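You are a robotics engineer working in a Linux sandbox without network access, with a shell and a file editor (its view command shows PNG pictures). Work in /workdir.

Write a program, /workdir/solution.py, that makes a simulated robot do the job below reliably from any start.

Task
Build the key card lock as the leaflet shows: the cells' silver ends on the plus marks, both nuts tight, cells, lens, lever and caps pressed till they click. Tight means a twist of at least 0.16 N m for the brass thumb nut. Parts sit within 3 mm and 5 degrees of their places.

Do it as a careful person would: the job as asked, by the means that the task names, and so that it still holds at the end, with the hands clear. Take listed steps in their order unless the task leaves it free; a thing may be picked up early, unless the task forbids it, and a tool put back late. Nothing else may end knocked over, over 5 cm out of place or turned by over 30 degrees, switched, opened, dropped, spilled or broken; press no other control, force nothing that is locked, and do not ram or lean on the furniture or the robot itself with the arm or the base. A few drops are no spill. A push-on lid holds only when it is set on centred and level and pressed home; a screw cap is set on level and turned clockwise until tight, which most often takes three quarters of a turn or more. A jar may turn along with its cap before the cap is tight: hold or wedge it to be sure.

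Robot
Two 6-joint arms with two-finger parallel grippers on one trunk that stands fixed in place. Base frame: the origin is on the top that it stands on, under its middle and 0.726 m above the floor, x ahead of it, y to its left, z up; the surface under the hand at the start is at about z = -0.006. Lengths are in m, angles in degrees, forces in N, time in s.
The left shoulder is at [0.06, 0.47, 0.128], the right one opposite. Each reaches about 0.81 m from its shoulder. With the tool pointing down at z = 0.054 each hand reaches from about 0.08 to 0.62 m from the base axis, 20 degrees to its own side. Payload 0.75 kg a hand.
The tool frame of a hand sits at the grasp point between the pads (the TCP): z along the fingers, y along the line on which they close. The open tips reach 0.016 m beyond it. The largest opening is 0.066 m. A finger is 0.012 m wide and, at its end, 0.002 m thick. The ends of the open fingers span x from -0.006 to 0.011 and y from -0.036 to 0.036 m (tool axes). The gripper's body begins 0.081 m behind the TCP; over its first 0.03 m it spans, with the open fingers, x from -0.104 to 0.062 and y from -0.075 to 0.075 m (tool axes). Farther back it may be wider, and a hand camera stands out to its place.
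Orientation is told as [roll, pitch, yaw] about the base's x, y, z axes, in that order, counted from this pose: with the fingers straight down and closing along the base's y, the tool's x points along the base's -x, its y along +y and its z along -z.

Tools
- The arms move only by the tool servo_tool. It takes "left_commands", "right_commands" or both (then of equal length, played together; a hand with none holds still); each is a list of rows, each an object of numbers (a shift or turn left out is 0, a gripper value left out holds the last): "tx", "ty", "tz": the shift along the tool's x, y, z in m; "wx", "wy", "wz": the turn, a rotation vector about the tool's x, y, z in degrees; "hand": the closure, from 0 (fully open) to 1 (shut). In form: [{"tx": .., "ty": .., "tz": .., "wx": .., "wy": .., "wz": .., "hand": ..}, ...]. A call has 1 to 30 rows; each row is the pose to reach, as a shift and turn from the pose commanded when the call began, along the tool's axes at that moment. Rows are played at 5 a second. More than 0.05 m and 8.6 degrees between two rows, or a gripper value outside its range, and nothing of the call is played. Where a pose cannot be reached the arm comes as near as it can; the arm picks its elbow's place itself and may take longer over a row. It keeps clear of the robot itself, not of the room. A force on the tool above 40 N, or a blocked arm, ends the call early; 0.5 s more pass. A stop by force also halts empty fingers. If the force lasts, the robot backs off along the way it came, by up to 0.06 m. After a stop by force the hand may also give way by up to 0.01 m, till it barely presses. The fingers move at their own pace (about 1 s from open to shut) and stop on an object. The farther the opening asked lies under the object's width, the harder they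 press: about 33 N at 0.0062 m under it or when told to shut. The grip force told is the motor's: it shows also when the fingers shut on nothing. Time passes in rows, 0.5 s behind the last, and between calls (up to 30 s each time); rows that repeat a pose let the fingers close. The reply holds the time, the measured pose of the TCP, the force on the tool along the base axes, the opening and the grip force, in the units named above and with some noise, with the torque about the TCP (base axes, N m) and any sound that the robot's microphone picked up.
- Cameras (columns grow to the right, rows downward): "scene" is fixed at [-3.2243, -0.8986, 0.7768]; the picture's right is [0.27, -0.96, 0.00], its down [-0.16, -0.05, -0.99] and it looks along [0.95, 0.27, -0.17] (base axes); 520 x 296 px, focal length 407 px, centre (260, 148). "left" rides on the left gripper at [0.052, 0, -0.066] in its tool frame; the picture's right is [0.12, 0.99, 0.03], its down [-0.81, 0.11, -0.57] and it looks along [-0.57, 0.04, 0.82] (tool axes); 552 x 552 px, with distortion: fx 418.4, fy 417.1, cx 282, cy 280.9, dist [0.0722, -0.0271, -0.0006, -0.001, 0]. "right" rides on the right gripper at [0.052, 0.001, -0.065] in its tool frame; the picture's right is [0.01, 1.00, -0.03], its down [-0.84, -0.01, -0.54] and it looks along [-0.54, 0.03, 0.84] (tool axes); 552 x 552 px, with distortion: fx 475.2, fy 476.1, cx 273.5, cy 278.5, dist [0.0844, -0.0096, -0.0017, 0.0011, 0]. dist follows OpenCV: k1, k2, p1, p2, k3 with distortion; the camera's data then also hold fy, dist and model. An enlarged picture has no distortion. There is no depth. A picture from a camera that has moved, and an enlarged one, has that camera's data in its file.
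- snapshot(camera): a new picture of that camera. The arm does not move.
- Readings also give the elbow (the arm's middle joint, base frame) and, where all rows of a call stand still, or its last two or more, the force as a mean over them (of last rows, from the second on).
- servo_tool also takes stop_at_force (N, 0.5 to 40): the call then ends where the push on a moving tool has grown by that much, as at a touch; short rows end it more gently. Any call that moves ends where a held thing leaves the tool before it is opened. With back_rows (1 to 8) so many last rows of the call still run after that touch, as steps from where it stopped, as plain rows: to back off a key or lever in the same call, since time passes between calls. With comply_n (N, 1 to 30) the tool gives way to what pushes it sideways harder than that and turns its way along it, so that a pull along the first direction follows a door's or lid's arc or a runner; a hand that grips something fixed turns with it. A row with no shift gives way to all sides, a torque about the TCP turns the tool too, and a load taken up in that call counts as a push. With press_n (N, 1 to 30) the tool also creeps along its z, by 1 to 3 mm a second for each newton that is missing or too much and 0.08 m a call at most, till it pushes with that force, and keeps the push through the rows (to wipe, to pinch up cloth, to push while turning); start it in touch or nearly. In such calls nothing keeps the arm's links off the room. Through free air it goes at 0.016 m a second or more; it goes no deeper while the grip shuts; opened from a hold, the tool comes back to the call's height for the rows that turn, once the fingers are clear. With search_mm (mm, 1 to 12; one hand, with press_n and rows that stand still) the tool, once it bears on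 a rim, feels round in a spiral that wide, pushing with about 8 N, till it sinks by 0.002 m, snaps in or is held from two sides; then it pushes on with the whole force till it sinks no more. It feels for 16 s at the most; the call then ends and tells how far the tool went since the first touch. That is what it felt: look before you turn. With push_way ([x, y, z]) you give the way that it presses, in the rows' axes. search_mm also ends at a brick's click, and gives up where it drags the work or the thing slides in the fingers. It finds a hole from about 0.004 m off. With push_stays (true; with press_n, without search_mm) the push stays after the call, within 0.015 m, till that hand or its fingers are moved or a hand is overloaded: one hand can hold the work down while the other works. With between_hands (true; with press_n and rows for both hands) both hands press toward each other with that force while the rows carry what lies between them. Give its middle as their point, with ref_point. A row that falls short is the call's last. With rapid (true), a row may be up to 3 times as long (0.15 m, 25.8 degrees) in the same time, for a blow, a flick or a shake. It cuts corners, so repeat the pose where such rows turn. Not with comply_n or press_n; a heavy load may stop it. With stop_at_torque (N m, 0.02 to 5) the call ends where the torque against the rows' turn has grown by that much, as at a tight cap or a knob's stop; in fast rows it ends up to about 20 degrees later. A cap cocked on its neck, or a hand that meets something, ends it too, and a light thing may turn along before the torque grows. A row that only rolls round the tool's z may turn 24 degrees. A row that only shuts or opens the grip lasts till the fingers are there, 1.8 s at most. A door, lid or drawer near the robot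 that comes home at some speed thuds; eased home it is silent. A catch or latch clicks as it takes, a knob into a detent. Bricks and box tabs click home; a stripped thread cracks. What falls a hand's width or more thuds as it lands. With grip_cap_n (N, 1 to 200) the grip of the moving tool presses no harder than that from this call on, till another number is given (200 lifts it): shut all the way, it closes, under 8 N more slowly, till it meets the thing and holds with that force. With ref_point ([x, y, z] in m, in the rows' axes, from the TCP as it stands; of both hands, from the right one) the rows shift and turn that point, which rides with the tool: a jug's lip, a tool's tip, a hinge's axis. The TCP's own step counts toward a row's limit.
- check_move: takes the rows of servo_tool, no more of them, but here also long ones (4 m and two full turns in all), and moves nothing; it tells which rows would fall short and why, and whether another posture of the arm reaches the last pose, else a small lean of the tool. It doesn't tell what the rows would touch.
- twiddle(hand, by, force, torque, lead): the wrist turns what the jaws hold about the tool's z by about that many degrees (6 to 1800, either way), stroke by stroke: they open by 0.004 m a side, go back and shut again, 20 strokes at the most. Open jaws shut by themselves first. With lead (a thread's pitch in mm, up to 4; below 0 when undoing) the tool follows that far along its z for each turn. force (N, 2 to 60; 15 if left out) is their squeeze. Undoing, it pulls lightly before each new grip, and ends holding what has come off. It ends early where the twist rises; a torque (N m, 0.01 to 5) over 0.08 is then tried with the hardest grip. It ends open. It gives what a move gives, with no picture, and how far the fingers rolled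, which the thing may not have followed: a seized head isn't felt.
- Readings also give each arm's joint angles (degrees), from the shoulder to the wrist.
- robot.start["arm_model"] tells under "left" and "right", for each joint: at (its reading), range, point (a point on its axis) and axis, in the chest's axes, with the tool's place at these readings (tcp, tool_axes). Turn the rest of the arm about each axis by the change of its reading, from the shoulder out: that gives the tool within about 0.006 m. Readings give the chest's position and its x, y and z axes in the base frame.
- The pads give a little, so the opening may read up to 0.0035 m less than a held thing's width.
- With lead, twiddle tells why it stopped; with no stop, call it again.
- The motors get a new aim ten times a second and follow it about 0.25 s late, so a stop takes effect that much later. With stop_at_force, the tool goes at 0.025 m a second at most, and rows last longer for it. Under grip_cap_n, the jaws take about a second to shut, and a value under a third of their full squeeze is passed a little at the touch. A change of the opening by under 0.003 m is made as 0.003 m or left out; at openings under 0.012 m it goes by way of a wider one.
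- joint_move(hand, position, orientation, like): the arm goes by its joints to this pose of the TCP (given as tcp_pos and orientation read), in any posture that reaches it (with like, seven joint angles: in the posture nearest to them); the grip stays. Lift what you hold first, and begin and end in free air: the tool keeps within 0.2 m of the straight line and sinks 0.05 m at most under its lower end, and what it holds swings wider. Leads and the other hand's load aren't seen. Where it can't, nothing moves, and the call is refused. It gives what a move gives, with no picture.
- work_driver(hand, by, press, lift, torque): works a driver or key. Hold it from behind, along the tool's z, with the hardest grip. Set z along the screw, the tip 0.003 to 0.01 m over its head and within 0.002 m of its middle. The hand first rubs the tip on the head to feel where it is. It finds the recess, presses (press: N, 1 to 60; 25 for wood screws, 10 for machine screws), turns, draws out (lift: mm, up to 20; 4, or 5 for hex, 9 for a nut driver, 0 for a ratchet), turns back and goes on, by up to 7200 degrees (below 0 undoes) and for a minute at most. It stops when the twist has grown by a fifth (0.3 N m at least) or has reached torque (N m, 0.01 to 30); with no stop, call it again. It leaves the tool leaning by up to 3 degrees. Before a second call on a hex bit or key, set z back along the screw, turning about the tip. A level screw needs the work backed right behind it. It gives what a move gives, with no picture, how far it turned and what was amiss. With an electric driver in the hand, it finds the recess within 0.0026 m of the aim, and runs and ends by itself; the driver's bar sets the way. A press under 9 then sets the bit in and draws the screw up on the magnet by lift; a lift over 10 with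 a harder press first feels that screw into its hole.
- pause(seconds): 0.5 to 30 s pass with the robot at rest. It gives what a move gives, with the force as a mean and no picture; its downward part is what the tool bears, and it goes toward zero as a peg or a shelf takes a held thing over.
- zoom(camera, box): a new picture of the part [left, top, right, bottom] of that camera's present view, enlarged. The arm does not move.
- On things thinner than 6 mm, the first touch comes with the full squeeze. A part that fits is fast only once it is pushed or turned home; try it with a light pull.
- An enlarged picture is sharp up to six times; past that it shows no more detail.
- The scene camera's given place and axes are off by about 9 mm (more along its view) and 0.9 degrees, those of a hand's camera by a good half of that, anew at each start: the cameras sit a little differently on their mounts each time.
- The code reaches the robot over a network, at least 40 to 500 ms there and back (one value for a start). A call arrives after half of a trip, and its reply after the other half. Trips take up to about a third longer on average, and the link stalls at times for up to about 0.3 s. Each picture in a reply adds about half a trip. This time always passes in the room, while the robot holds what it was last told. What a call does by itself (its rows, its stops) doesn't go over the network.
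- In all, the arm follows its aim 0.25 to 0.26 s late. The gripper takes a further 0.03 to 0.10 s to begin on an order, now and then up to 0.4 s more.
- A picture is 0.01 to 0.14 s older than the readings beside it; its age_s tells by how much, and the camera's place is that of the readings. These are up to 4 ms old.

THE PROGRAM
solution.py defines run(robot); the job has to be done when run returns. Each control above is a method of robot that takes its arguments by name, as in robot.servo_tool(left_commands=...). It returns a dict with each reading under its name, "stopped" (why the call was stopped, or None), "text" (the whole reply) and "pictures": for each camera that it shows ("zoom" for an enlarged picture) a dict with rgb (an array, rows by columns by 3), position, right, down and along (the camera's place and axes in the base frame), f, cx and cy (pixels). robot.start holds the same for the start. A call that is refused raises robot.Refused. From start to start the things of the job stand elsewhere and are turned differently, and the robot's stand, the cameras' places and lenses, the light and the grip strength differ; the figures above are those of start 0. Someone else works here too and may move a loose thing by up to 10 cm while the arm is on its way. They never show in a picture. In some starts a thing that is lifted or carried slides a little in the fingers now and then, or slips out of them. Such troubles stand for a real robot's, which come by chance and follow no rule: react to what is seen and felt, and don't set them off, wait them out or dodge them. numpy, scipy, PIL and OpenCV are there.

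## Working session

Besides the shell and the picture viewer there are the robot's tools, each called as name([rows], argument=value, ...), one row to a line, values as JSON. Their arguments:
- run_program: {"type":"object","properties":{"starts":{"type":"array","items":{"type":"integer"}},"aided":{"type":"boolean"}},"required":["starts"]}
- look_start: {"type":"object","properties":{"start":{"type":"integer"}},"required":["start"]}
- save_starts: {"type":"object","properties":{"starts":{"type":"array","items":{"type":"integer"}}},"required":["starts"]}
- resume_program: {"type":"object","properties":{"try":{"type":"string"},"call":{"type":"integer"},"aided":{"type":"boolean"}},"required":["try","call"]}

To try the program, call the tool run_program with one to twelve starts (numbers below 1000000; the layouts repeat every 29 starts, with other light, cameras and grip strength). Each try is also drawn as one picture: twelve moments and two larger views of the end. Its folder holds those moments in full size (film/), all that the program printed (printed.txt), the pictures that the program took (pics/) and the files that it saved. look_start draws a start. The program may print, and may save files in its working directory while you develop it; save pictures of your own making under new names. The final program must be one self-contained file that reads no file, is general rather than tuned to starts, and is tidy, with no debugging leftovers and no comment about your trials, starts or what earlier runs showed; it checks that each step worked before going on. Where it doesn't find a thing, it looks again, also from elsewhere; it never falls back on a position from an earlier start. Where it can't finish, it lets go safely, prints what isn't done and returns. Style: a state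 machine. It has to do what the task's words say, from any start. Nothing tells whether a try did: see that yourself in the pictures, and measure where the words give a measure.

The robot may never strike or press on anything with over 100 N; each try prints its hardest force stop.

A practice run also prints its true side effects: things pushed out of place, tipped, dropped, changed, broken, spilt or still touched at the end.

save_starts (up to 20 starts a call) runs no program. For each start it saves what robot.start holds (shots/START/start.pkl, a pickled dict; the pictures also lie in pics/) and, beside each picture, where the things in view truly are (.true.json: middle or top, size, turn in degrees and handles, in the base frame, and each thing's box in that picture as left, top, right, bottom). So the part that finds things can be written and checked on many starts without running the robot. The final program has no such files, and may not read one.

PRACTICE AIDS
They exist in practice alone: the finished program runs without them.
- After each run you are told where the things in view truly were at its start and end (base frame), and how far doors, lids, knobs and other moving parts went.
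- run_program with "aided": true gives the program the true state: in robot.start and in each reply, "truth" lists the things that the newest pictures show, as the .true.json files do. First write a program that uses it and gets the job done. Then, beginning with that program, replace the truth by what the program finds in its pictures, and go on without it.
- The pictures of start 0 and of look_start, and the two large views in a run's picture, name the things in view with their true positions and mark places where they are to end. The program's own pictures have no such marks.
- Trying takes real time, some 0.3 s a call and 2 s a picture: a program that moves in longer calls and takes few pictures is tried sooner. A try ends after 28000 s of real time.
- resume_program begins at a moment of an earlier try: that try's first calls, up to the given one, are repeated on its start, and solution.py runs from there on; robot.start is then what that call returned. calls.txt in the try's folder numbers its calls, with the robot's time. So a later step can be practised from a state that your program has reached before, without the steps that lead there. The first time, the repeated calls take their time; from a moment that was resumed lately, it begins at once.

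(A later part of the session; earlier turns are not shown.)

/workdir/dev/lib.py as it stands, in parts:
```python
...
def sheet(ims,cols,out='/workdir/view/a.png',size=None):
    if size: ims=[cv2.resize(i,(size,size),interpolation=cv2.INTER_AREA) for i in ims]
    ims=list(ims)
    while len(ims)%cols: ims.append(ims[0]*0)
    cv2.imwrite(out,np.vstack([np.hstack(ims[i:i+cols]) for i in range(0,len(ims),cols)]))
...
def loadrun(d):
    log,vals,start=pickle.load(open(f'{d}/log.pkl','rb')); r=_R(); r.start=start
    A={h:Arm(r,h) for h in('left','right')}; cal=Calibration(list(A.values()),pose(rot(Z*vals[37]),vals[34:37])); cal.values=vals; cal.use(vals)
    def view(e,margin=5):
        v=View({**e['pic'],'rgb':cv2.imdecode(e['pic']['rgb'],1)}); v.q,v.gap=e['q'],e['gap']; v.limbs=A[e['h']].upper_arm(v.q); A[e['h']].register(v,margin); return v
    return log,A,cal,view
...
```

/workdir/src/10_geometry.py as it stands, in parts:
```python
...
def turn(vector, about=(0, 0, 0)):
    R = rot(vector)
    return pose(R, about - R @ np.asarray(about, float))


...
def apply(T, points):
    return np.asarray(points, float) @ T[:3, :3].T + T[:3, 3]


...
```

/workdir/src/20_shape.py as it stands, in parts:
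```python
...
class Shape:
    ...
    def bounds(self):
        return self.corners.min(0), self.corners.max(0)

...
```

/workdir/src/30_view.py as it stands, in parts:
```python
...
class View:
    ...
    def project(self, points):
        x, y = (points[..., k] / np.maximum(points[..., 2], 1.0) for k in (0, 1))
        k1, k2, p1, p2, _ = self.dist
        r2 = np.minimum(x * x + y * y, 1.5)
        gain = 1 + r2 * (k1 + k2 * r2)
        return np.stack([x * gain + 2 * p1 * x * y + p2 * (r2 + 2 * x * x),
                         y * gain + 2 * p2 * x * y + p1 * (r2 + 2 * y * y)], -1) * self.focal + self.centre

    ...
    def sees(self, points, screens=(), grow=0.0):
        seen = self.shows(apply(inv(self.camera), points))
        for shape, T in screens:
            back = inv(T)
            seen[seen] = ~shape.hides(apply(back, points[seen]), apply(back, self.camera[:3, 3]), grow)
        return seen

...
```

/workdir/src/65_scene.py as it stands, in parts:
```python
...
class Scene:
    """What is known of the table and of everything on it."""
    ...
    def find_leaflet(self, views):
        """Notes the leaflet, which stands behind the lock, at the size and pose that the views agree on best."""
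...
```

```bash
cd /workdir && cat dev/lib.py dev/show.py; ls runs | tail -30; ls dev; cat runs/016*_0/log.txt 2>/dev/null | head -5; ls runs/* | head -30
```

```text
import glob,sys,pickle,time,json,os
def note(*a): pass
for _f in sorted(glob.glob('/workdir/src/*.py')):
    exec(compile(open(_f).read(),_f,'exec'))
np.set_printoptions(precision=2,suppress=True,linewidth=200)
def campose(p):
    u,_,v=np.linalg.svd(np.array([p['right'],p['down'],p['along']]).T); return pose(u@v,np.array(p['position'])*1e3)
def draw(v,items,zoom=1,label='',crop=None):
    im=cv2.resize(v.rgb[...,::-1],None,fx=zoom,fy=zoom,interpolation=cv2.INTER_CUBIC)
    for it,col in zip(items,itertools.cycle([(0,255,0),(255,0,255),(0,255,255),(255,255,0)])):
        _,P=v.edges(*it)
        for u,w in (v.project(apply(it[1],P))+.5)*zoom: im[int(w),int(u)]=col
    if crop is not None:
        u,w,r=crop; im=cv2.getRectSubPix(im,(int(2*r*zoom),)*2,(float(round(u*zoom))+.5,float(round(w*zoom))+.5))
    im=np.ascontiguousarray(im[::-1,::-1]); cv2.putText(im,label,(3,14),0,.5,(0,255,255),1)
    return im
def sheet(ims,cols,out='/workdir/view/a.png',size=None):
    if size: ims=[cv2.resize(i,(size,size),interpolation=cv2.INTER_AREA) for i in ims]
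    ims=list(ims)
    while len(ims)%cols: ims.append(ims[0]*0)
    cv2.imwrite(out,np.vstack([np.hstack(ims[i:i+cols]) for i in range(0,len(ims),cols)]))
def bundle(build,par,obs,fixed=(),radii=(8,6,4,3,3),psig=1.5,verbose=True):
    """obs: list of dict(v=View,T=pose,sigma=,prior=). Refines par in place."""
    names=[n for n in par if n not in fixed]; p0=dict(par)
    for radius in radii:
        S=build(par); Ss=[]
        for n in names:
            for e in (1e-4,-1e-4):
                s=build({**par,n:par[n]+e})
                if len(s.points)==len(S.points): break
            Ss.append((s,e))
        D=[]
        for o in obs:
            v=o['v'] if 'v' in o else View(o['pic']); T=o['T']
            if 'mask' in o: v.blocked=o['mask']
            idx,P=v.edges(S,T)
            if len(idx)<12: continue
            px,nn=v.normals(T,P,S.tangents[idx]); wh,st=v.peaks(px,nn,radius); J=v.jacobian(T,P,nn); eye=inv(T)[:3,3]
            K=np.array([np.sum((s.outline(eye)[idx]-P)/e*J[:,:3],1) for s,e in Ss]).T
            D.append([o,wh,st,J,K,np.zeros(6)])
        dp=np.zeros(len(names))
        for width in np.geomspace(radius/2,max(radius/6,.7),6):
            H=np.eye(len(names))/psig**2; g=-np.array([par[n]-p0[n] for n in names])/psig**2; keep=[]
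            for d in D:
                o,wh,st,J,K,m=d
                vote=st*np.exp(-.5*((wh-(J@m+K@dp)[:,None])/width)**2); tot=vote.sum(1); tg=(vote*wh).sum(1)/(tot+1e-9); w=tot/(tot+.3)/(1+width)**2
                o['score']=vote.max(1).mean()
                W=np.diag(o['sigma']**-2.); A=np.linalg.inv((J.T*w)@J+W); B=(J.T*w)@K; a=J.T@(w*tg)-W@twist_of(inv(o.get('prior',o['T']))@o['T'])
                H+=(K.T*w)@K-B.T@A@B; g+=K.T@(w*tg)-B.T@A@a; keep.append((A,B,a))
            dp=np.linalg.solve(H,g)
            for d,(A,B,a) in zip(D,keep): d[5]=A@(a-B@dp)
        for d in D: d[0]['T']=d[0]['T']@step(d[5])
        for n,x in zip(names,dp): par[n]+=x
    sd=dict(zip(names,np.sqrt(np.diag(np.linalg.inv(H)))))
    if verbose: print('score %.3f'%np.mean([o.get('score',0) for o in obs]),', '.join(f"{n}={par[n]:.2f}"+('?' if sd.get(n,0)>.15 else '') for n in par))
class _R: pass
def loadrun(d):
    log,vals,start=pickle.load(open(f'{d}/log.pkl','rb')); r=_R(); r.start=start
    A={h:Arm(r,h) for h in('left','right')}; cal=Calibration(list(A.values()),pose(rot(Z*vals[37]),vals[34:37])); cal.values=vals; cal.use(vals)
    def view(e,margin=5):
        v=View({**e['pic'],'rgb':cv2.imdecode(e['pic']['rgb'],1)}); v.q,v.gap=e['q'],e['gap']; v.limbs=A[e['h']].upper_arm(v.q); A[e['h']].register(v,margin); return v
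    return log,A,cal,view
def overlay(v,sc,zoom=1,label='',crop=None):
    items=[]
    for S,T in sc.solids():
        if not len(S.points):
            s=Shape(4)
            for f,lo,hi in S.boxes: s.join(Shape(4).box(lo[0],hi[0],lo[1],hi[1],lo[2],hi[2]),inv(f))
            for f,r,b,z0,z1 in S.tubes: s.tube(r,z0,z1,at=inv(f))
            S=s
        items.append((S,inv(v.camera)@T))
    return draw(v,items,zoom,label,crop)
def scene13(d,scan=True):
    log,A,cal,view=loadrun(d); sc=Scene(cal.lock,cal.scale,[0]*4)
    V=[view(e) for e in log if e['tag']=='survey']; Lf=[view(e) for e in log if e['tag']=='leaflet']; Ov=[view(e) for e in log if e['tag']=='over']
    ok=sc.find_leaflet(Lf+Ov+V),any(sc.find_cover(v,cal.lock@shift(y=140),130) for v in Ov+Lf)
    sc.find_cartons(V)
    for v in V*scan: sc.scan(v)
    return sc,V,A,log
def stream(p):
    with open(p,'rb') as f:
        while True:
            try: yield pickle.load(f)
            except Exception: return
def rundir(a): r,s=a.split('_'); return f'/workdir/runs/{int(r):03d}_start{s}'
def jobat(a,n=10**6):
    import harness
    d=rundir(a); m=max(k for k in (int(os.path.basename(f)[:-4]) for f in glob.glob(d+'/st/*.pkl')) if k<=n)
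    return pickle.load(open(f'{d}/st/{m}.pkl','rb'))[1]
def views(a,job,want=lambda n:True):
    for n,name,k,x in stream(rundir(a)+'/rec.pkl'):
        if isinstance(x,str): continue
        if name!='snapshot': last=x; continue
        if not want(n): continue
        for b in job.arms: b.take(last)
        arm=job.arms[k['camera']=='right']; p=x['pictures'][arm.name]; v=View({**p,'rgb':cv2.imdecode(p['rgb'],1)}); v.q,v.gap=arm.q,arm.gap; o=job.arms[arm.side>0]; v.limbs=np.r_[arm.upper_arm(arm.q),o.upper_arm(o.q),o.balls(o.q,o.gap)]; arm.register(v); v.truth=x.get('truth')
        yield n,arm,v
def motions(a):
    job=jobat(a); aim={}
    for n,name,k,x in stream(rundir(a)+'/rec.pkl'):
        if isinstance(x,str) or name not in('servo_tool','joint_move'): continue
        h=k.get('hand') or list(k)[0][:-9]; arm=job.arms[h=='right']; q0=arm.q; arm.take(x); a0=aim.get(h)
        if name=='joint_move': aim[h]=pose(Rotation.from_euler('xyz',k['orientation'],degrees=True).as_matrix()@DOWN,np.array(k['position'])*1e3); continue
        TT=[a0]+[a0@step(np.array([r[c] for c in('tx','ty','tz','wx','wy','wz')])*spread(1e3,1e3,1,1)) for r in k[h+'_commands']]; aim[h]=TT[-1]
        yield n,arm,q0,np.array([arm.solve(T) for T in TT]),x
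"""show.py run_start n n n ... [z=zoom] [c=cols] [crop=u,v,r] [raw=1]; n may be run_start:n"""
from lib import *
opt=dict(a.split('=') for a in sys.argv[1:] if '=' in a); ims=[]; cache={}
for a in [a for a in sys.argv[1:] if '=' not in a]:
    if '_' in a:
        r,s=a.split('_'); d=f'/workdir/runs/{int(r):03d}_start{s}'
        R={n:list(x['pictures'].values())[0]['rgb'] for n,name,k,x in stream(d+'/rec.pkl') if name=='snapshot'}; TR=list(stream(d+'/tracks.pkl')); continue
    n=min(R,key=lambda m:abs(m-int(a)-.1)); z=float(opt.get('z',1)); im=cv2.imdecode(R[n],1)[...,::-1]; im=(255*(im/255)**float(opt.get('g',.8))).astype(np.uint8)
    im=cv2.resize(im,None,fx=z,fy=z,interpolation=cv2.INTER_AREA if z<1 else cv2.INTER_CUBIC); T=[t for t in TR if t[0]==n]
    T=[max((t for t in T if t[1]==f),key=lambda t:t[2]) for f in dict.fromkeys(t[1] for t in T)]
    for t,col in zip([] if 'raw' in opt else T,[(0,255,0),(255,0,255),(0,255,255),(255,255,0)]):
        for u,w in (t[3].astype(float)+.5)*z: im[int(w),int(u)]=col
    if 'crop' in opt: u,w,r=map(float,opt['crop'].split(',')); im=cv2.getRectSubPix(im,(int(2*r*z),)*2,(round((552-u)*z)+.5,round((552-w)*z)+.5))
    im=np.ascontiguousarray(im[::-1,::-1]); cv2.putText(im,f'{s}:{n} '+' '.join('%.2f'%t[2] for t in T),(3,14),0,.5,(0,255,255),1); ims.append(im)
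sheet(ims,min(len(ims),int(opt.get('c',3))))
011_start23
012_start0
012_start23
012_start28
013_start0
013_start1
013_start12
013_start15
013_start18
013_start2
013_start23
013_start3
013_start34
013_start35
013_start4
013_start7
014_start15
014_start23
015_start15
015_start23
016_start0
016_start15
016_start23
016_start28
016_start34
016_start35
017_start0
018_start0
019_start0
020_start23
__pycache__
an13.py
an_fine.py
an_fine2.py
an_glide.py
an_k.py
an_trim.py
b_cover.py
b_lever.py
collect13.py
colours.py
crops.py
e.py
ed.py
errmodel.py
errmodel2.py
explib.py
fit_cover.py
fit_fing.py
fit_leaf.py
fit_lock.py
fit_lock2.py
fit_parts.py
harness.py
kin.py
lib.py
old_lock.py
overview.py
partdata.py
patches.py
q.py
sheet.py
show.py
showpart.py
t_all.sh
t_leaf.py
t_plan.py
t_scan.py
things.py
tile.py
v1.py
runs/002_start1:
pics

runs/004_start5:
calls.txt
film
film.png
pics
printed.txt
solution.py

runs/005_start5:
L0.png
calls.txt
film
film.png
p2.png
p3.png
p4.png
p6.png
p7.png
pf.png
pics
printed.txt
solution.py

runs/006_start0:
calls.txt
film
film.png
```

```bash
cd /workdir && grep -E "sits|SETBACK" runs/016_start{0,15,28,35}/log.txt runs/018_start0/log.txt | cut -c1-150; tail -60 runs/019_start0/log.txt | cut -c1-200
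```

```text
runs/016_start0/log.txt:  sits cell 0.75 [0.93 0.1 1.87 -0. -1.75 -0.06]
runs/016_start0/log.txt:  sits cell 0.75 [0.41 0.22 1.52 0. -0.03 0.05]
runs/016_start0/log.txt:  sits cell 0.81 [-0.8 -0.06 0.76 -0. 1.34 -0.29]
runs/016_start0/log.txt:  sits cell 0.79 [-0.75 0.03 3.71 -0. 1.67 0.09]
runs/016_start0/log.txt:  sits hub 0.73 [0.37 0.07 -0.13 0.54 0.25 0.25]
runs/016_start0/log.txt:  sits motor 0.53 [-0.35 0.84 1.34 1.25 0.18 -0.19]
runs/016_start0/log.txt:  sits board 0.70 [-0.21 -0.22 0.48 -3.01 -0.22 0.45]
runs/016_start0/log.txt:  sits spring ring 0.83 [-0.21 -0.08 2.11 -0.01 -0.41 -0. ]
runs/016_start0/log.txt:  sits coil 0.76 [-0.62 0.35 2.16 0.97 -1.53 0. ]
runs/016_start0/log.txt:  sits key cylinder 0.68 [-0.23 -0.08 -0.42 -0.28 -0.45 -0.1 ]
runs/016_start0/log.txt:  sits spindle 0.66 [0.31 0.12 0.05 0.36 -0.14 0.44]
runs/016_start0/log.txt:SETBACK the lock is not seen as expected
runs/016_start0/log.txt:SETBACK the lock is not seen as expected
runs/016_start0/log.txt:SETBACK the lock is not seen as expected
runs/016_start0/log.txt:SETBACK the lock is not seen as expected
runs/016_start0/log.txt:SETBACK the lock is not seen as expected
runs/016_start15/log.txt:  sits cell 0.78 [-0.86 0.05 2.06 0. 1.87 -0.14]
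runs/016_start15/log.txt:  sits cell 0.79 [-1.22 0.02 2.09 -0. 2.31 0.19]
runs/016_start15/log.txt:  sits cell 0.83 [-1.36 -0.07 3. 0. 0.25 -0.13]
runs/016_start15/log.txt:  sits cell 0.83 [1.55 0.47 2.22 -0. -1.21 0.53]
runs/016_start15/log.txt:SETBACK the hub needs another grip
runs/016_start15/log.txt:  sits hub 0.74 [-0.55 -0.49 -0.82 0.31 -0.8 0.71]
runs/016_start15/log.txt:  sits motor 0.77 [-0.07 0.06 -0.68 0.81 0.29 0.18]
runs/016_start15/log.txt:  sits board 0.65 [0.17 -0.26 0.6 0.03 -2.76 -0.09]
runs/016_start15/log.txt:  sits spring ring 0.76 [-0.23 -0.89 1.91 0.39 -1.02 0. ]
runs/016_start15/log.txt:  sits coil 0.67 [-1.38 0.18 4.03 0.12 -0.19 0. ]
runs/016_start15/log.txt:  sits key cylinder 0.66 [-1.47 -0.73 0.16 -0.29 -1.17 -0.16]
runs/016_start15/log.txt:  sits spindle 0.80 [-0.35 -0.25 -0.51 1.07 -0.35 0.33]
runs/016_start15/log.txt:SETBACK the lock is not seen as expected
runs/016_start15/log.txt:SETBACK the lock is not seen as expected
runs/016_start15/log.txt:SETBACK the lock is not seen as expected
runs/016_start15/log.txt:SETBACK the lock is not seen as expected
runs/016_start15/log.txt:SETBACK the lock is not seen as expected
runs/016_start28/log.txt:  sits cell 0.64 [-0.1 0.11 0.57 -0. 0.02 -0.17]
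runs/016_start28/log.txt:  sits cell 0.72 [-1.46 -0.17 2.15 0. 1.23 0.19]
runs/016_start28/log.txt:  sits cell 0.73 [0.81 0.18 1.85 0. -1.75 -0.48]
runs/016_start28/log.txt:  sits cell 0.73 [-1.52 -0.22 2.3 0. 0.98 0.43]
runs/016_start28/log.txt:  sits hub 0.72 [-0.08 0. -0.98 1.03 0.53 -0. ]
runs/016_start28/log.txt:  sits motor 0.47 [-0.49 0.58 1.1 1.48 -0.08 0.31]
runs/016_start28/log.txt:  sits board 0.71 [-0.34 -0.14 -0.57 0.14 0.4 -0.39]
runs/016_start28/log.txt:  sits spring ring 0.74 [-0.83 -0.58 1.24 1.01 -1.38 0. ]
runs/016_start28/log.txt:  sits coil 0.63 [1.09 -0.16 4.24 -1.62 -0.12 -0. ]
runs/016_start28/log.txt:  sits key cylinder 0.79 [0.1 -0.18 0.32 -0.07 -0.16 -0.05]
runs/016_start28/log.txt:  sits spindle 0.81 [0.17 -0.14 -0.01 0.75 -0.44 0.64]
runs/016_start28/log.txt:SETBACK the lock is not seen as expected
runs/016_start28/log.txt:SETBACK the lock is not seen as expected
runs/016_start28/log.txt:SETBACK the lock is not seen as expected
runs/016_start28/log.txt:SETBACK the lock is not seen as expected
runs/016_start28/log.txt:SETBACK the lock is not seen as expected
runs/016_start35/log.txt:  sits cell 0.74 [-0.86 -0.19 2.24 -0. 1.95 -0.49]
runs/016_start35/log.txt:  sits cell 0.72 [0.78 0.03 2.17 -0. -1.64 0.01]
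runs/016_start35/log.txt:  sits cell 0.73 [-1.2 -0.02 2.19 0. 2.22 -0.24]
runs/016_start35/log.txt:SETBACK the cell needs another grip
runs/016_start35/log.txt:SETBACK the cell needs another grip
runs/016_start35/log.txt:SETBACK the cell needs another grip
runs/016_start35/log.txt:  sits cell 0.48 [-0.59 -0.38 3.76 0. 1.56 -2. ]
runs/016_start35/log.txt:  sits hub 0.68 [-0.06 0.13 -0.76 0.23 -0.63 0.07]
runs/016_start35/log.txt:  sits motor 0.49 [-0.44 -0.23 -0.52 -0.51 0.37 0.26]
runs/016_start35/log.txt:  sits board 0.66 [-0.11 -0.54 0.1 -2.14 -0.43 0.95]
runs/016_start35/log.txt:  sits spring ring 0.74 [-0.63 -0.34 2.43 -0.15 1.15 -0. ]
runs/016_start35/log.txt:  sits coil 0.66 [-0.47 -0.12 1.35 0.08 1.34 0. ]
runs/016_start35/log.txt:  sits key cylinder 0.77 [0.5 0.1 -0.28 -1.11 -0.25 -0.6 ]
runs/016_start35/log.txt:  sits spindle 0.69 [0.28 0.13 -0.24 0.52 -1.19 1.1 ]
runs/016_start35/log.txt:SETBACK the lock is not seen as expected
runs/016_start35/log.txt:SETBACK the lock is not seen as expected
runs/016_start35/log.txt:SETBACK the lock is not seen as expected
runs/016_start35/log.txt:SETBACK the lock is not seen as expected
runs/016_start35/log.txt:SETBACK the lock is not seen as expected
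runs/018_start0/log.txt:  sits cover 0.85 [1.02 -0.3 1.83 0.1 0.06 0.02]
runs/018_start0/log.txt:SETBACK the right arm stopped: stopped (right hand): the held thing left the tool; the commanded pose is now the measured one
runs/018_start0/log.txt:  sits nut 0.57 [-1.17 -1.38 6.28 1.68 -0.78 0. ]
runs/018_start0/log.txt:  sits nut 0.60 [1.15 -1.55 5.61 0.87 0.94 -0. ]
runs/018_start0/log.txt:  sits lever 0.55 [0.79 -1.1 4.58 -0.31 -0.21 0.79]
runs/018_start0/log.txt:  sits keyhole cap 0.66 [1.83 -0.56 2.23 0.62 -0.31 0. ]
runs/018_start0/log.txt:  sits lens 0.72 [1.45 -0.55 1.77 0.92 -0.53 -0. ]
runs/018_start0/log.txt:  sits lever cap 0.69 [1.49 -1.07 2.2 1.56 0.84 -0. ]
  # 64
CHOOSE nut @64 t=688
  plan nut none
SEARCH nut @64 t=688
   route 0 7
  # 66
CHOOSE nut @66 t=691
  plan nut none
SEARCH nut @66 t=691
   route 0 7
  # 68
CHOOSE nut @68 t=693
  plan nut none
SEARCH nut @68 t=693
   route 0 7
  # 70
CHOOSE nut @70 t=696
  plan nut none
SEARCH nut @70 t=696
   route 0 7
  # 72
CHOOSE nut @72 t=698
  plan nut none
SEARCH nut @72 t=698
   route 0 4.00
  # 74
CHOOSE nut @74 t=700
  plan nut none
SEARCH nut @74 t=700
   route 1 1.26
  # 77
CHOOSE nut @77 t=704
  plan nut none
SEARCH nut @77 t=704
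   route 0 4.59
  # 79
CHOOSE nut @79 t=707
  plan nut left cost 17 (0,0) gaps 36,36 from [248. 435.] to [130. -40.] lean 0
INSPECT nut @79 t=707
   route 0 7
  # 81
  seen nut 0.57 [-1.83 -0.58 2.33 0.09 0.08 -0. ]
PICK nut @81 t=710
  # 83
  close 0.67 [-0.34 0.12 -0.31 -0.01 0.07 0. ]
  glided [0.11 -0.47 -0.68]
  landed [0.11 -0.47 -0.68]
  gripped 21.70 22.13 [-0.85 -0.56 -1.52 0.12 -0.18 -0.2 ] [-0.2 0.1 2.2]
SETBACK the left arm stopped: stopped in row 5 (left hand): the held thing left the tool; the commanded pose is now the measured one
RECOVER nut @86 t=718
Traceback (most recent call last):
  File "/workdir/dev/harness.py", line 43, in start
    try: job.run(state)
         ~~~~~~~^^^^^^^
  File "/workdir/src/80_job.py", line 32, in run
    state = getattr(self, state.name.lower())()
  File "/workdir/src/80_job.py", line 467, in recover
    self.lose(self.trail[-2], (self.trail[-2] + arm.tool[:3, 3]) / 2, arm.tool[:3, 3])
              ~~~~~~~~~~^^^^
IndexError: list index out of range
```

View /workdir/runs/018_start0/film.png

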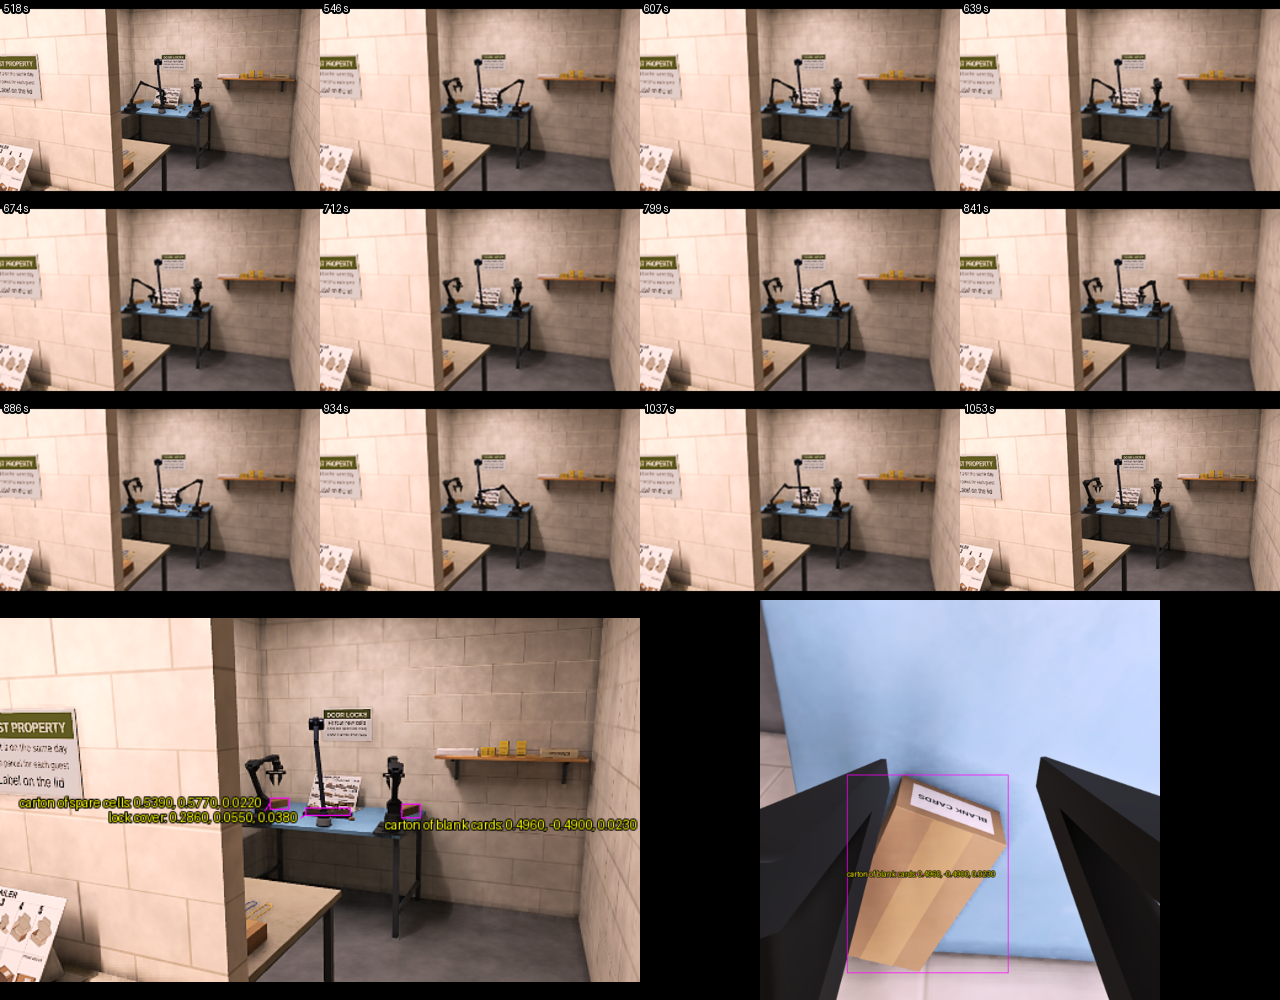

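```bash
cd /workdir/dev && cat t_leaf.py | head -30; cat > t_leaf2.py <<'E'
from lib import *
ims=[]
for s in (0,1,2,3,4,7,12,15,18,23,34,35):
    d=f'/workdir/runs/013_start{s}'
    log,A,cal,view=loadrun(d); sc=Scene(cal.lock,cal.scale,[0]*4)
    Lf=[view(e) for e in log if e['tag']=='leaflet']; Ov=[view(e) for e in log if e['tag']=='over']
    sc.find_leaflet(Lf+Ov); S,T=sc.fixtures[1]; k=S.bounds[1][0]/207
    P=apply(T@turn(X*60*DEG),k*np.array([(-203,296,0),(203,296,0),(203,0,0),(-203,0,0)]))
    v=max(Lf,key=lambda v:v.sees(apply(T,S.points)).sum())
    uv=v.project(apply(inv(v.camera),P)).astype(np.float32)
    H=cv2.getPerspectiveTransform(uv,np.float32([(0,0),(400,0),(400,290),(0,290)]))
    ims.append(cv2.warpPerspective(v.rgb[...,::-1],H,(400,290)))
sheet(ims,4)
E
python t_leaf2.py
```

```text
from lib import *
for s in (0,15,23,28,34,35):
    job=jobat(f'16_{s}',150); sc=job.scene
    V=[v for n,a,v in views(f'16_{s}',job,lambda n:n<100)]
    t0=time.time(); sc.find_leaflet(V); S,T=sc.fixtures[1]
    V=sorted(V,key=lambda v:-v.sees(apply(T,S.points)).sum())
    print(s,T[:3,3],sc.table,S.bounds[1][0]*2*203/207,[round(v.agreement(S,T),2) for v in V[:4]],round(time.time()-t0),[twist_of(inv(T)@v.track(S,T,T,spread(15,5,2,3))[1])/spread(1,1,1,1) for v in V[:2]])Traceback (most recent call last):
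  File "/workdir/dev/t_leaf2.py", line 5, in <module>
    log,A,cal,view=loadrun(d); sc=Scene(cal.lock,cal.scale,[0]*4)
                   ~~~~~~~^^^
  File "/workdir/dev/lib.py", line 58, in loadrun
    log,vals,start=pickle.load(open(f'{d}/log.pkl','rb')); r=_R(); r.start=start
                               ~~~~^^^^^^^^^^^^^^^^^^^^^
FileNotFoundError: [Errno 2] No such file or directory: '/workdir/runs/013_start2/log.pkl'
```

View /workdir/view/a.png

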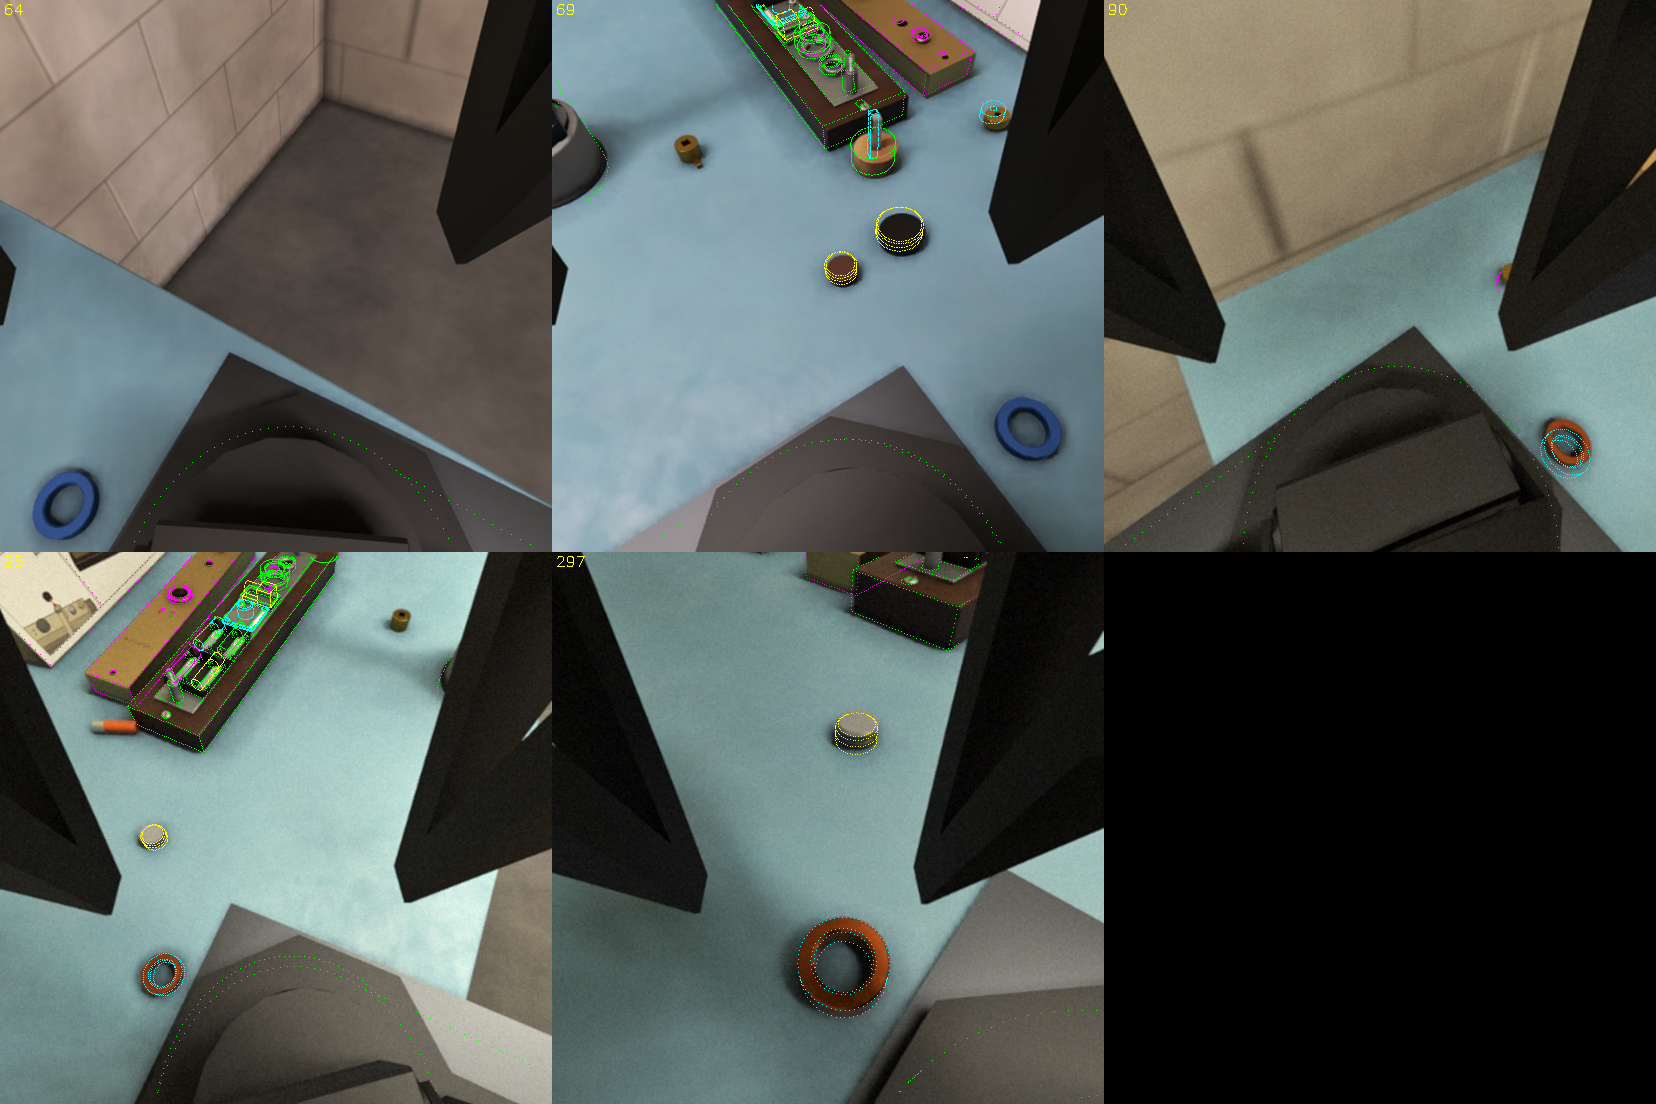

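```bash
cd /workdir/dev && sed -i "s|    log,A,cal,view=loadrun|    if not os.path.exists(d+'/log.pkl'): continue\n    log,A,cal,view=loadrun|" t_leaf2.py && python t_leaf2.py
```

```text
(no output)
```

View /workdir/view/a.png

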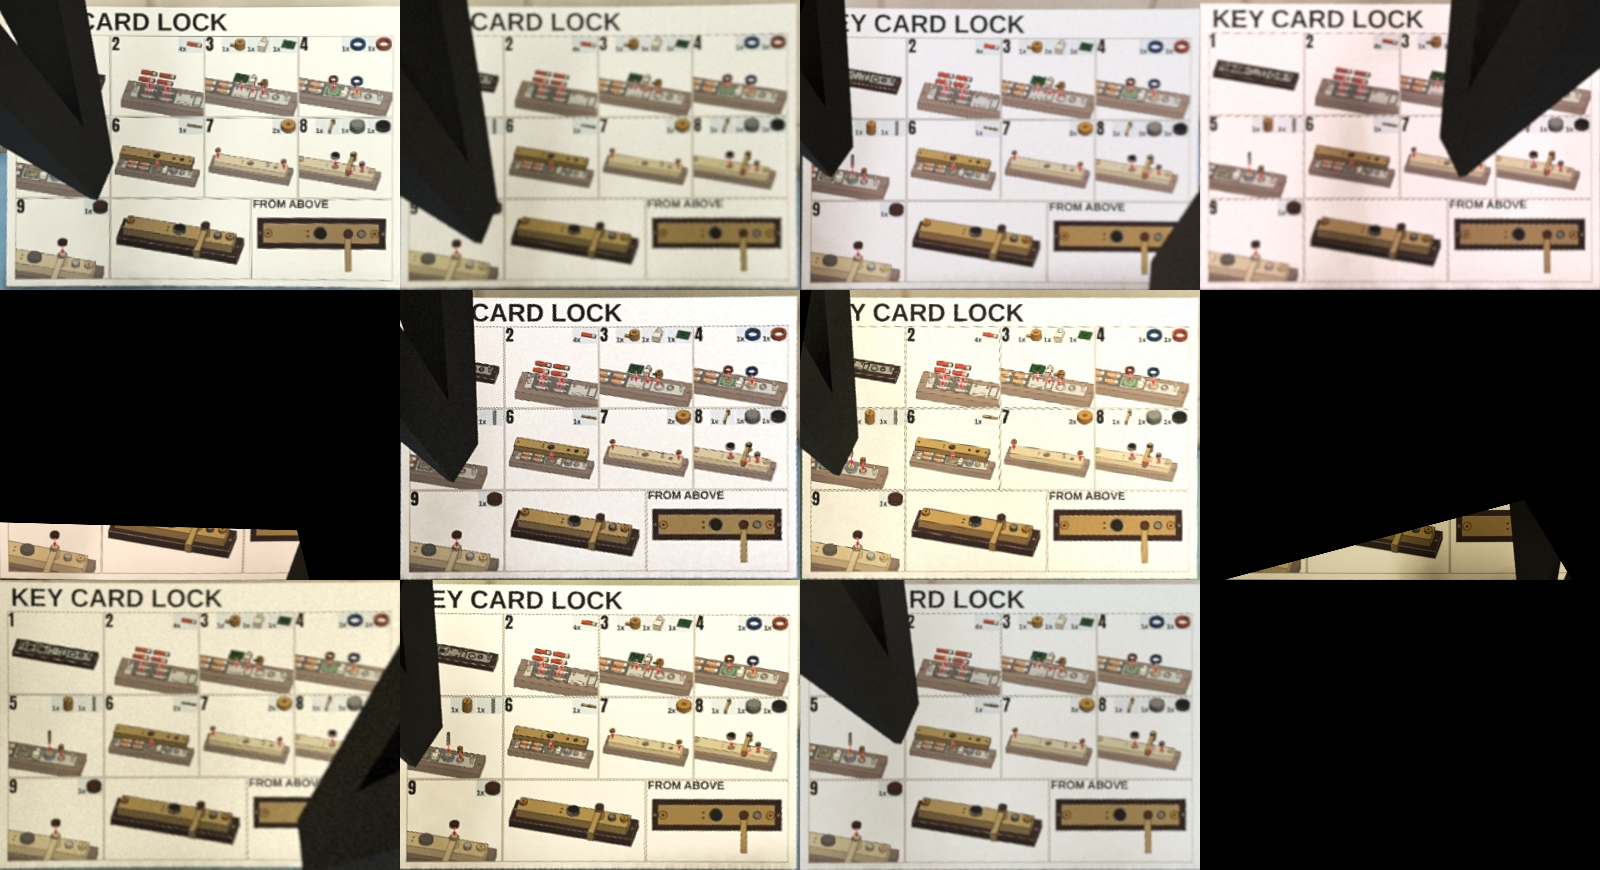

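```bash
cd /workdir/dev && grep -nE "^(FIT|CHECK|INSPECT|PICK) (lever|nut)|  # |held|stroke" ../runs/018_start0/log.txt | sed -n 1,200p | awk '{printf "%s | ", $0}' | cut -c1-3500; echo; grep -E "stroke|push" ../runs/019_start0/log.txt | cut -c1-170; python show.py 19_0 81 83 z=2 c=2 crop=276,330,170
```

```text
2:  # 2 | 7:INSPECT nut @2 t=521 | 10:  # 6 | 12:PICK nut @6 t=529 | 13:  # 8 | 20:  # 13 | 21:  held 0.78 22.10 [-0.25 -0.11 -0.3 0.14 0.17 0.24] | 24:SETBACK the right arm stopped: stopped (right hand): the held thing left the tool; the commanded pose is now the measured one | 28:INSPECT nut @15 t=542 | 30:  # 18 | 32:PICK nut @18 t=545 | 33:  # 20 | 41:  # 27 | 42:  held 0.71 21.60 [-0.01 -0.02 1.19 0.21 0.9 0.15] | 45:  # 29 | 46:  held 0.70 21.60 [-0.04 -0.01 1.18 0.2 0.62 0.15] | 50:INSPECT nut @34 t=568 | 53:  # 37 | 55:PICK nut @37 t=573 | 56:  # 39 | 61:  # 43 | 62:  held 0.68 21.60 [-1.35 0.06 -0.21 0.14 0.69 0.03] | 63:FIT nut @43 t=581 | 65:  # 45 | 66:  held 0.67 21.60 [-1.68 0.04 0.43 0.16 0.71 0.03] | 68:  # 47 | 69:  held 0.69 21.60 [-1.85 0.07 0.65 0.21 0.65 0.03] | 77:  stroke [1.32 -0.12 13.65] 0.70 [0.04, 0.16, 0.02] [-0.6 0.5 -0.3] 22.00 13.00 | 78:  # 59 | 84:CHECK nut @65 t=701 | 85:  # 67 | 93:  # 71 | 99:  # 76 | 104:  # 78 | 107:INSPECT nut @78 t=720 | 110:  # 81 | 112:PICK nut @81 t=726 | 113:  # 83 | 118:  # 87 | 119:  held 0.69 21.50 [-0.31 -0.13 -0.64 -0.07 0.47 -0.2 ] | 120:FIT nut @87 t=734 | 122:  # 89 | 123:  held 0.63 21.50 [-0.25 -0.16 -0.62 -0.17 0.65 -0.2 ] | 125:  # 91 | 126:  held 0.70 21.50 [-0.21 -0.13 -0.71 -0.27 0.49 -0.2 ] | 136:  stroke [0.21 0.05 14.66] 0.89 [-0.07, 0.03, 0.04] [2.8 5.1 -0.3] 22.00 12.90 | 137:  # 106 | 143:CHECK nut @112 t=836 | 144:  # 114 | 149:INSPECT lever @114 t=838 | 151:  # 117 | 153:PICK lever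 @117 t=843 | 154:  # 119 | 159:  # 123 | 160:  held 0.79 11.50 [-0.7 -0.31 -0.21 0.39 0.46 0.23] | 163:  # 125 | 164:  held 0.80 11.50 [-0.87 -0.3 0.26 0.44 0.09 0.3 ] | 168:INSPECT lever @130 t=859 | 170:  # 133 | 172:PICK lever @133 t=863 | 173:  # 135 | 180:  # 140 | 181:  held 0.70 25.10 [-0.55 -0. -0.31 0.48 1.1 -0.16] | 184:  # 142 | 185:  held 0.75 25.10 [-0.49 -0. -0.36 0.3 0.64 0.18] | 189:INSPECT lever @147 t=882 | 191:  # 151 | 193:PICK lever @151 t=887 | 194:  # 153 | 199:  # 157 | 200:  held 0.50 25.20 [-0.2 0.02 -1.1 -0.1 -1.46 -0.55] | 201:FIT lever @157 t=895 | 203:  # 159 | 204:  held 0.51 25.20 [-0.41 -0.22 -0.87 -0.42 -0.93 -0.56] | 206:  # 161 | 207:  held 0.51 25.20 [-0.47 -0.21 -0.86 -0.68 -0.86 -1.01] | 223:CHECK lever @176 t=927 | 224:  # 178 | 231:  # 182 | 234:  # 184 | 239:  # 188 | 240:  held 0.65 21.10 [-0.59 0.01 -0.38 0.22 -0.23 -0.01] | 243:  # 192 | 244:  held 0.65 21.10 [-0.59 -0.03 -0.37 0.19 0.12 -0.01] | 246:  # 194 | 247:  held 0.50 21.00 [0.01 -0.11 1.2 0.22 2.11 -0. ] | 261:  # 208 | 268:  # 211 | 271:  # 213 | 276:  # 217 | 277:  held 0.81 37.80 [-1.05 -0.04 -0.64 -0.19 0.13 0.02] | 280:  # 221 | 281:  held 0.69 37.60 [-0.55 -0.07 2.88 -0.23 -0.85 0.02] | 283:  # 223 | 284:  held 0.72 37.60 [-0.52 -0.06 2.85 -0.43 -0.92 0.02] | 296:  # 234 | 301:INSPECT lever cap @234 t=1013 | 304:  # 237 | 306:PICK lever cap @237 t=1019 | 307:  # 239 | 312:  # 243 | 313:  held 0.72 25.00 [-0.53 0.04 -1.15 -0.01 0.38 -0.03] | 314:FIT lever cap @243 t=1026 | 316:  # 246 | 317:  held 0.68 25.00 [-0.46 0.07 -1.32 -0.04 0.33 -0.03] | 319:  # 248 | 320:  held 0.65 25.00 [-0.43 0.01 -1.35 0.08 0.49 -0.03] | 331:CHECK lever cap @257 t=1048 | 332:  # 259 | 

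stroke [0.95 0.01 14.44] 0.93 [0.03, 0.12, 0.0] 0.10 [0.16, 0.13, 0.04] [-2.9 1.4 0.8] 22.10 9.20 [(105.0, [0.066, 0.079]), (-128.0, [0.053, 0.066])]
stroke [1.07 -0.03 14.33] 0.60 [0.13, 0.11, 0.03] 0.30 [0.08, 0.13, 0.0] [-1.4 2.3 0.7] 22.10 9.50 [(136.0, [0.065, 0.078]), (-98.0, [0.052, 0.065])]
stroke [1.13 -0.09 14.45] 0.84 [0.13, 0.14, -0.01] 0.30 [0.12, 0.06, 0.04] [-2.3 1.6 0.2] 22.10 9.00 [(167.0, [0.064, 0.077]), (-67.0, [0.051, 0.064])]
stroke [0.82 0.08 14.2 ] 0.32 [0.07, 0.05, 0.0] 0.19 [0.14, 0.08, 0.08] [-2. 2. -0.4] 22.10 9.50 [(-163.0, [0.063, 0.076]), (-38.0, [0.05, 0.063])]
stroke [5.3 -3.3 15.69] 0.60 [-0.08, -0.04, 0.09] 0.60 [-0.09, -0.02, 0.09] [2.8 -3.2 -0.8] 21.00 5.30 [(-85.0, [0.063, 0.076]), (72.0, [0.05, 0.063])]
```

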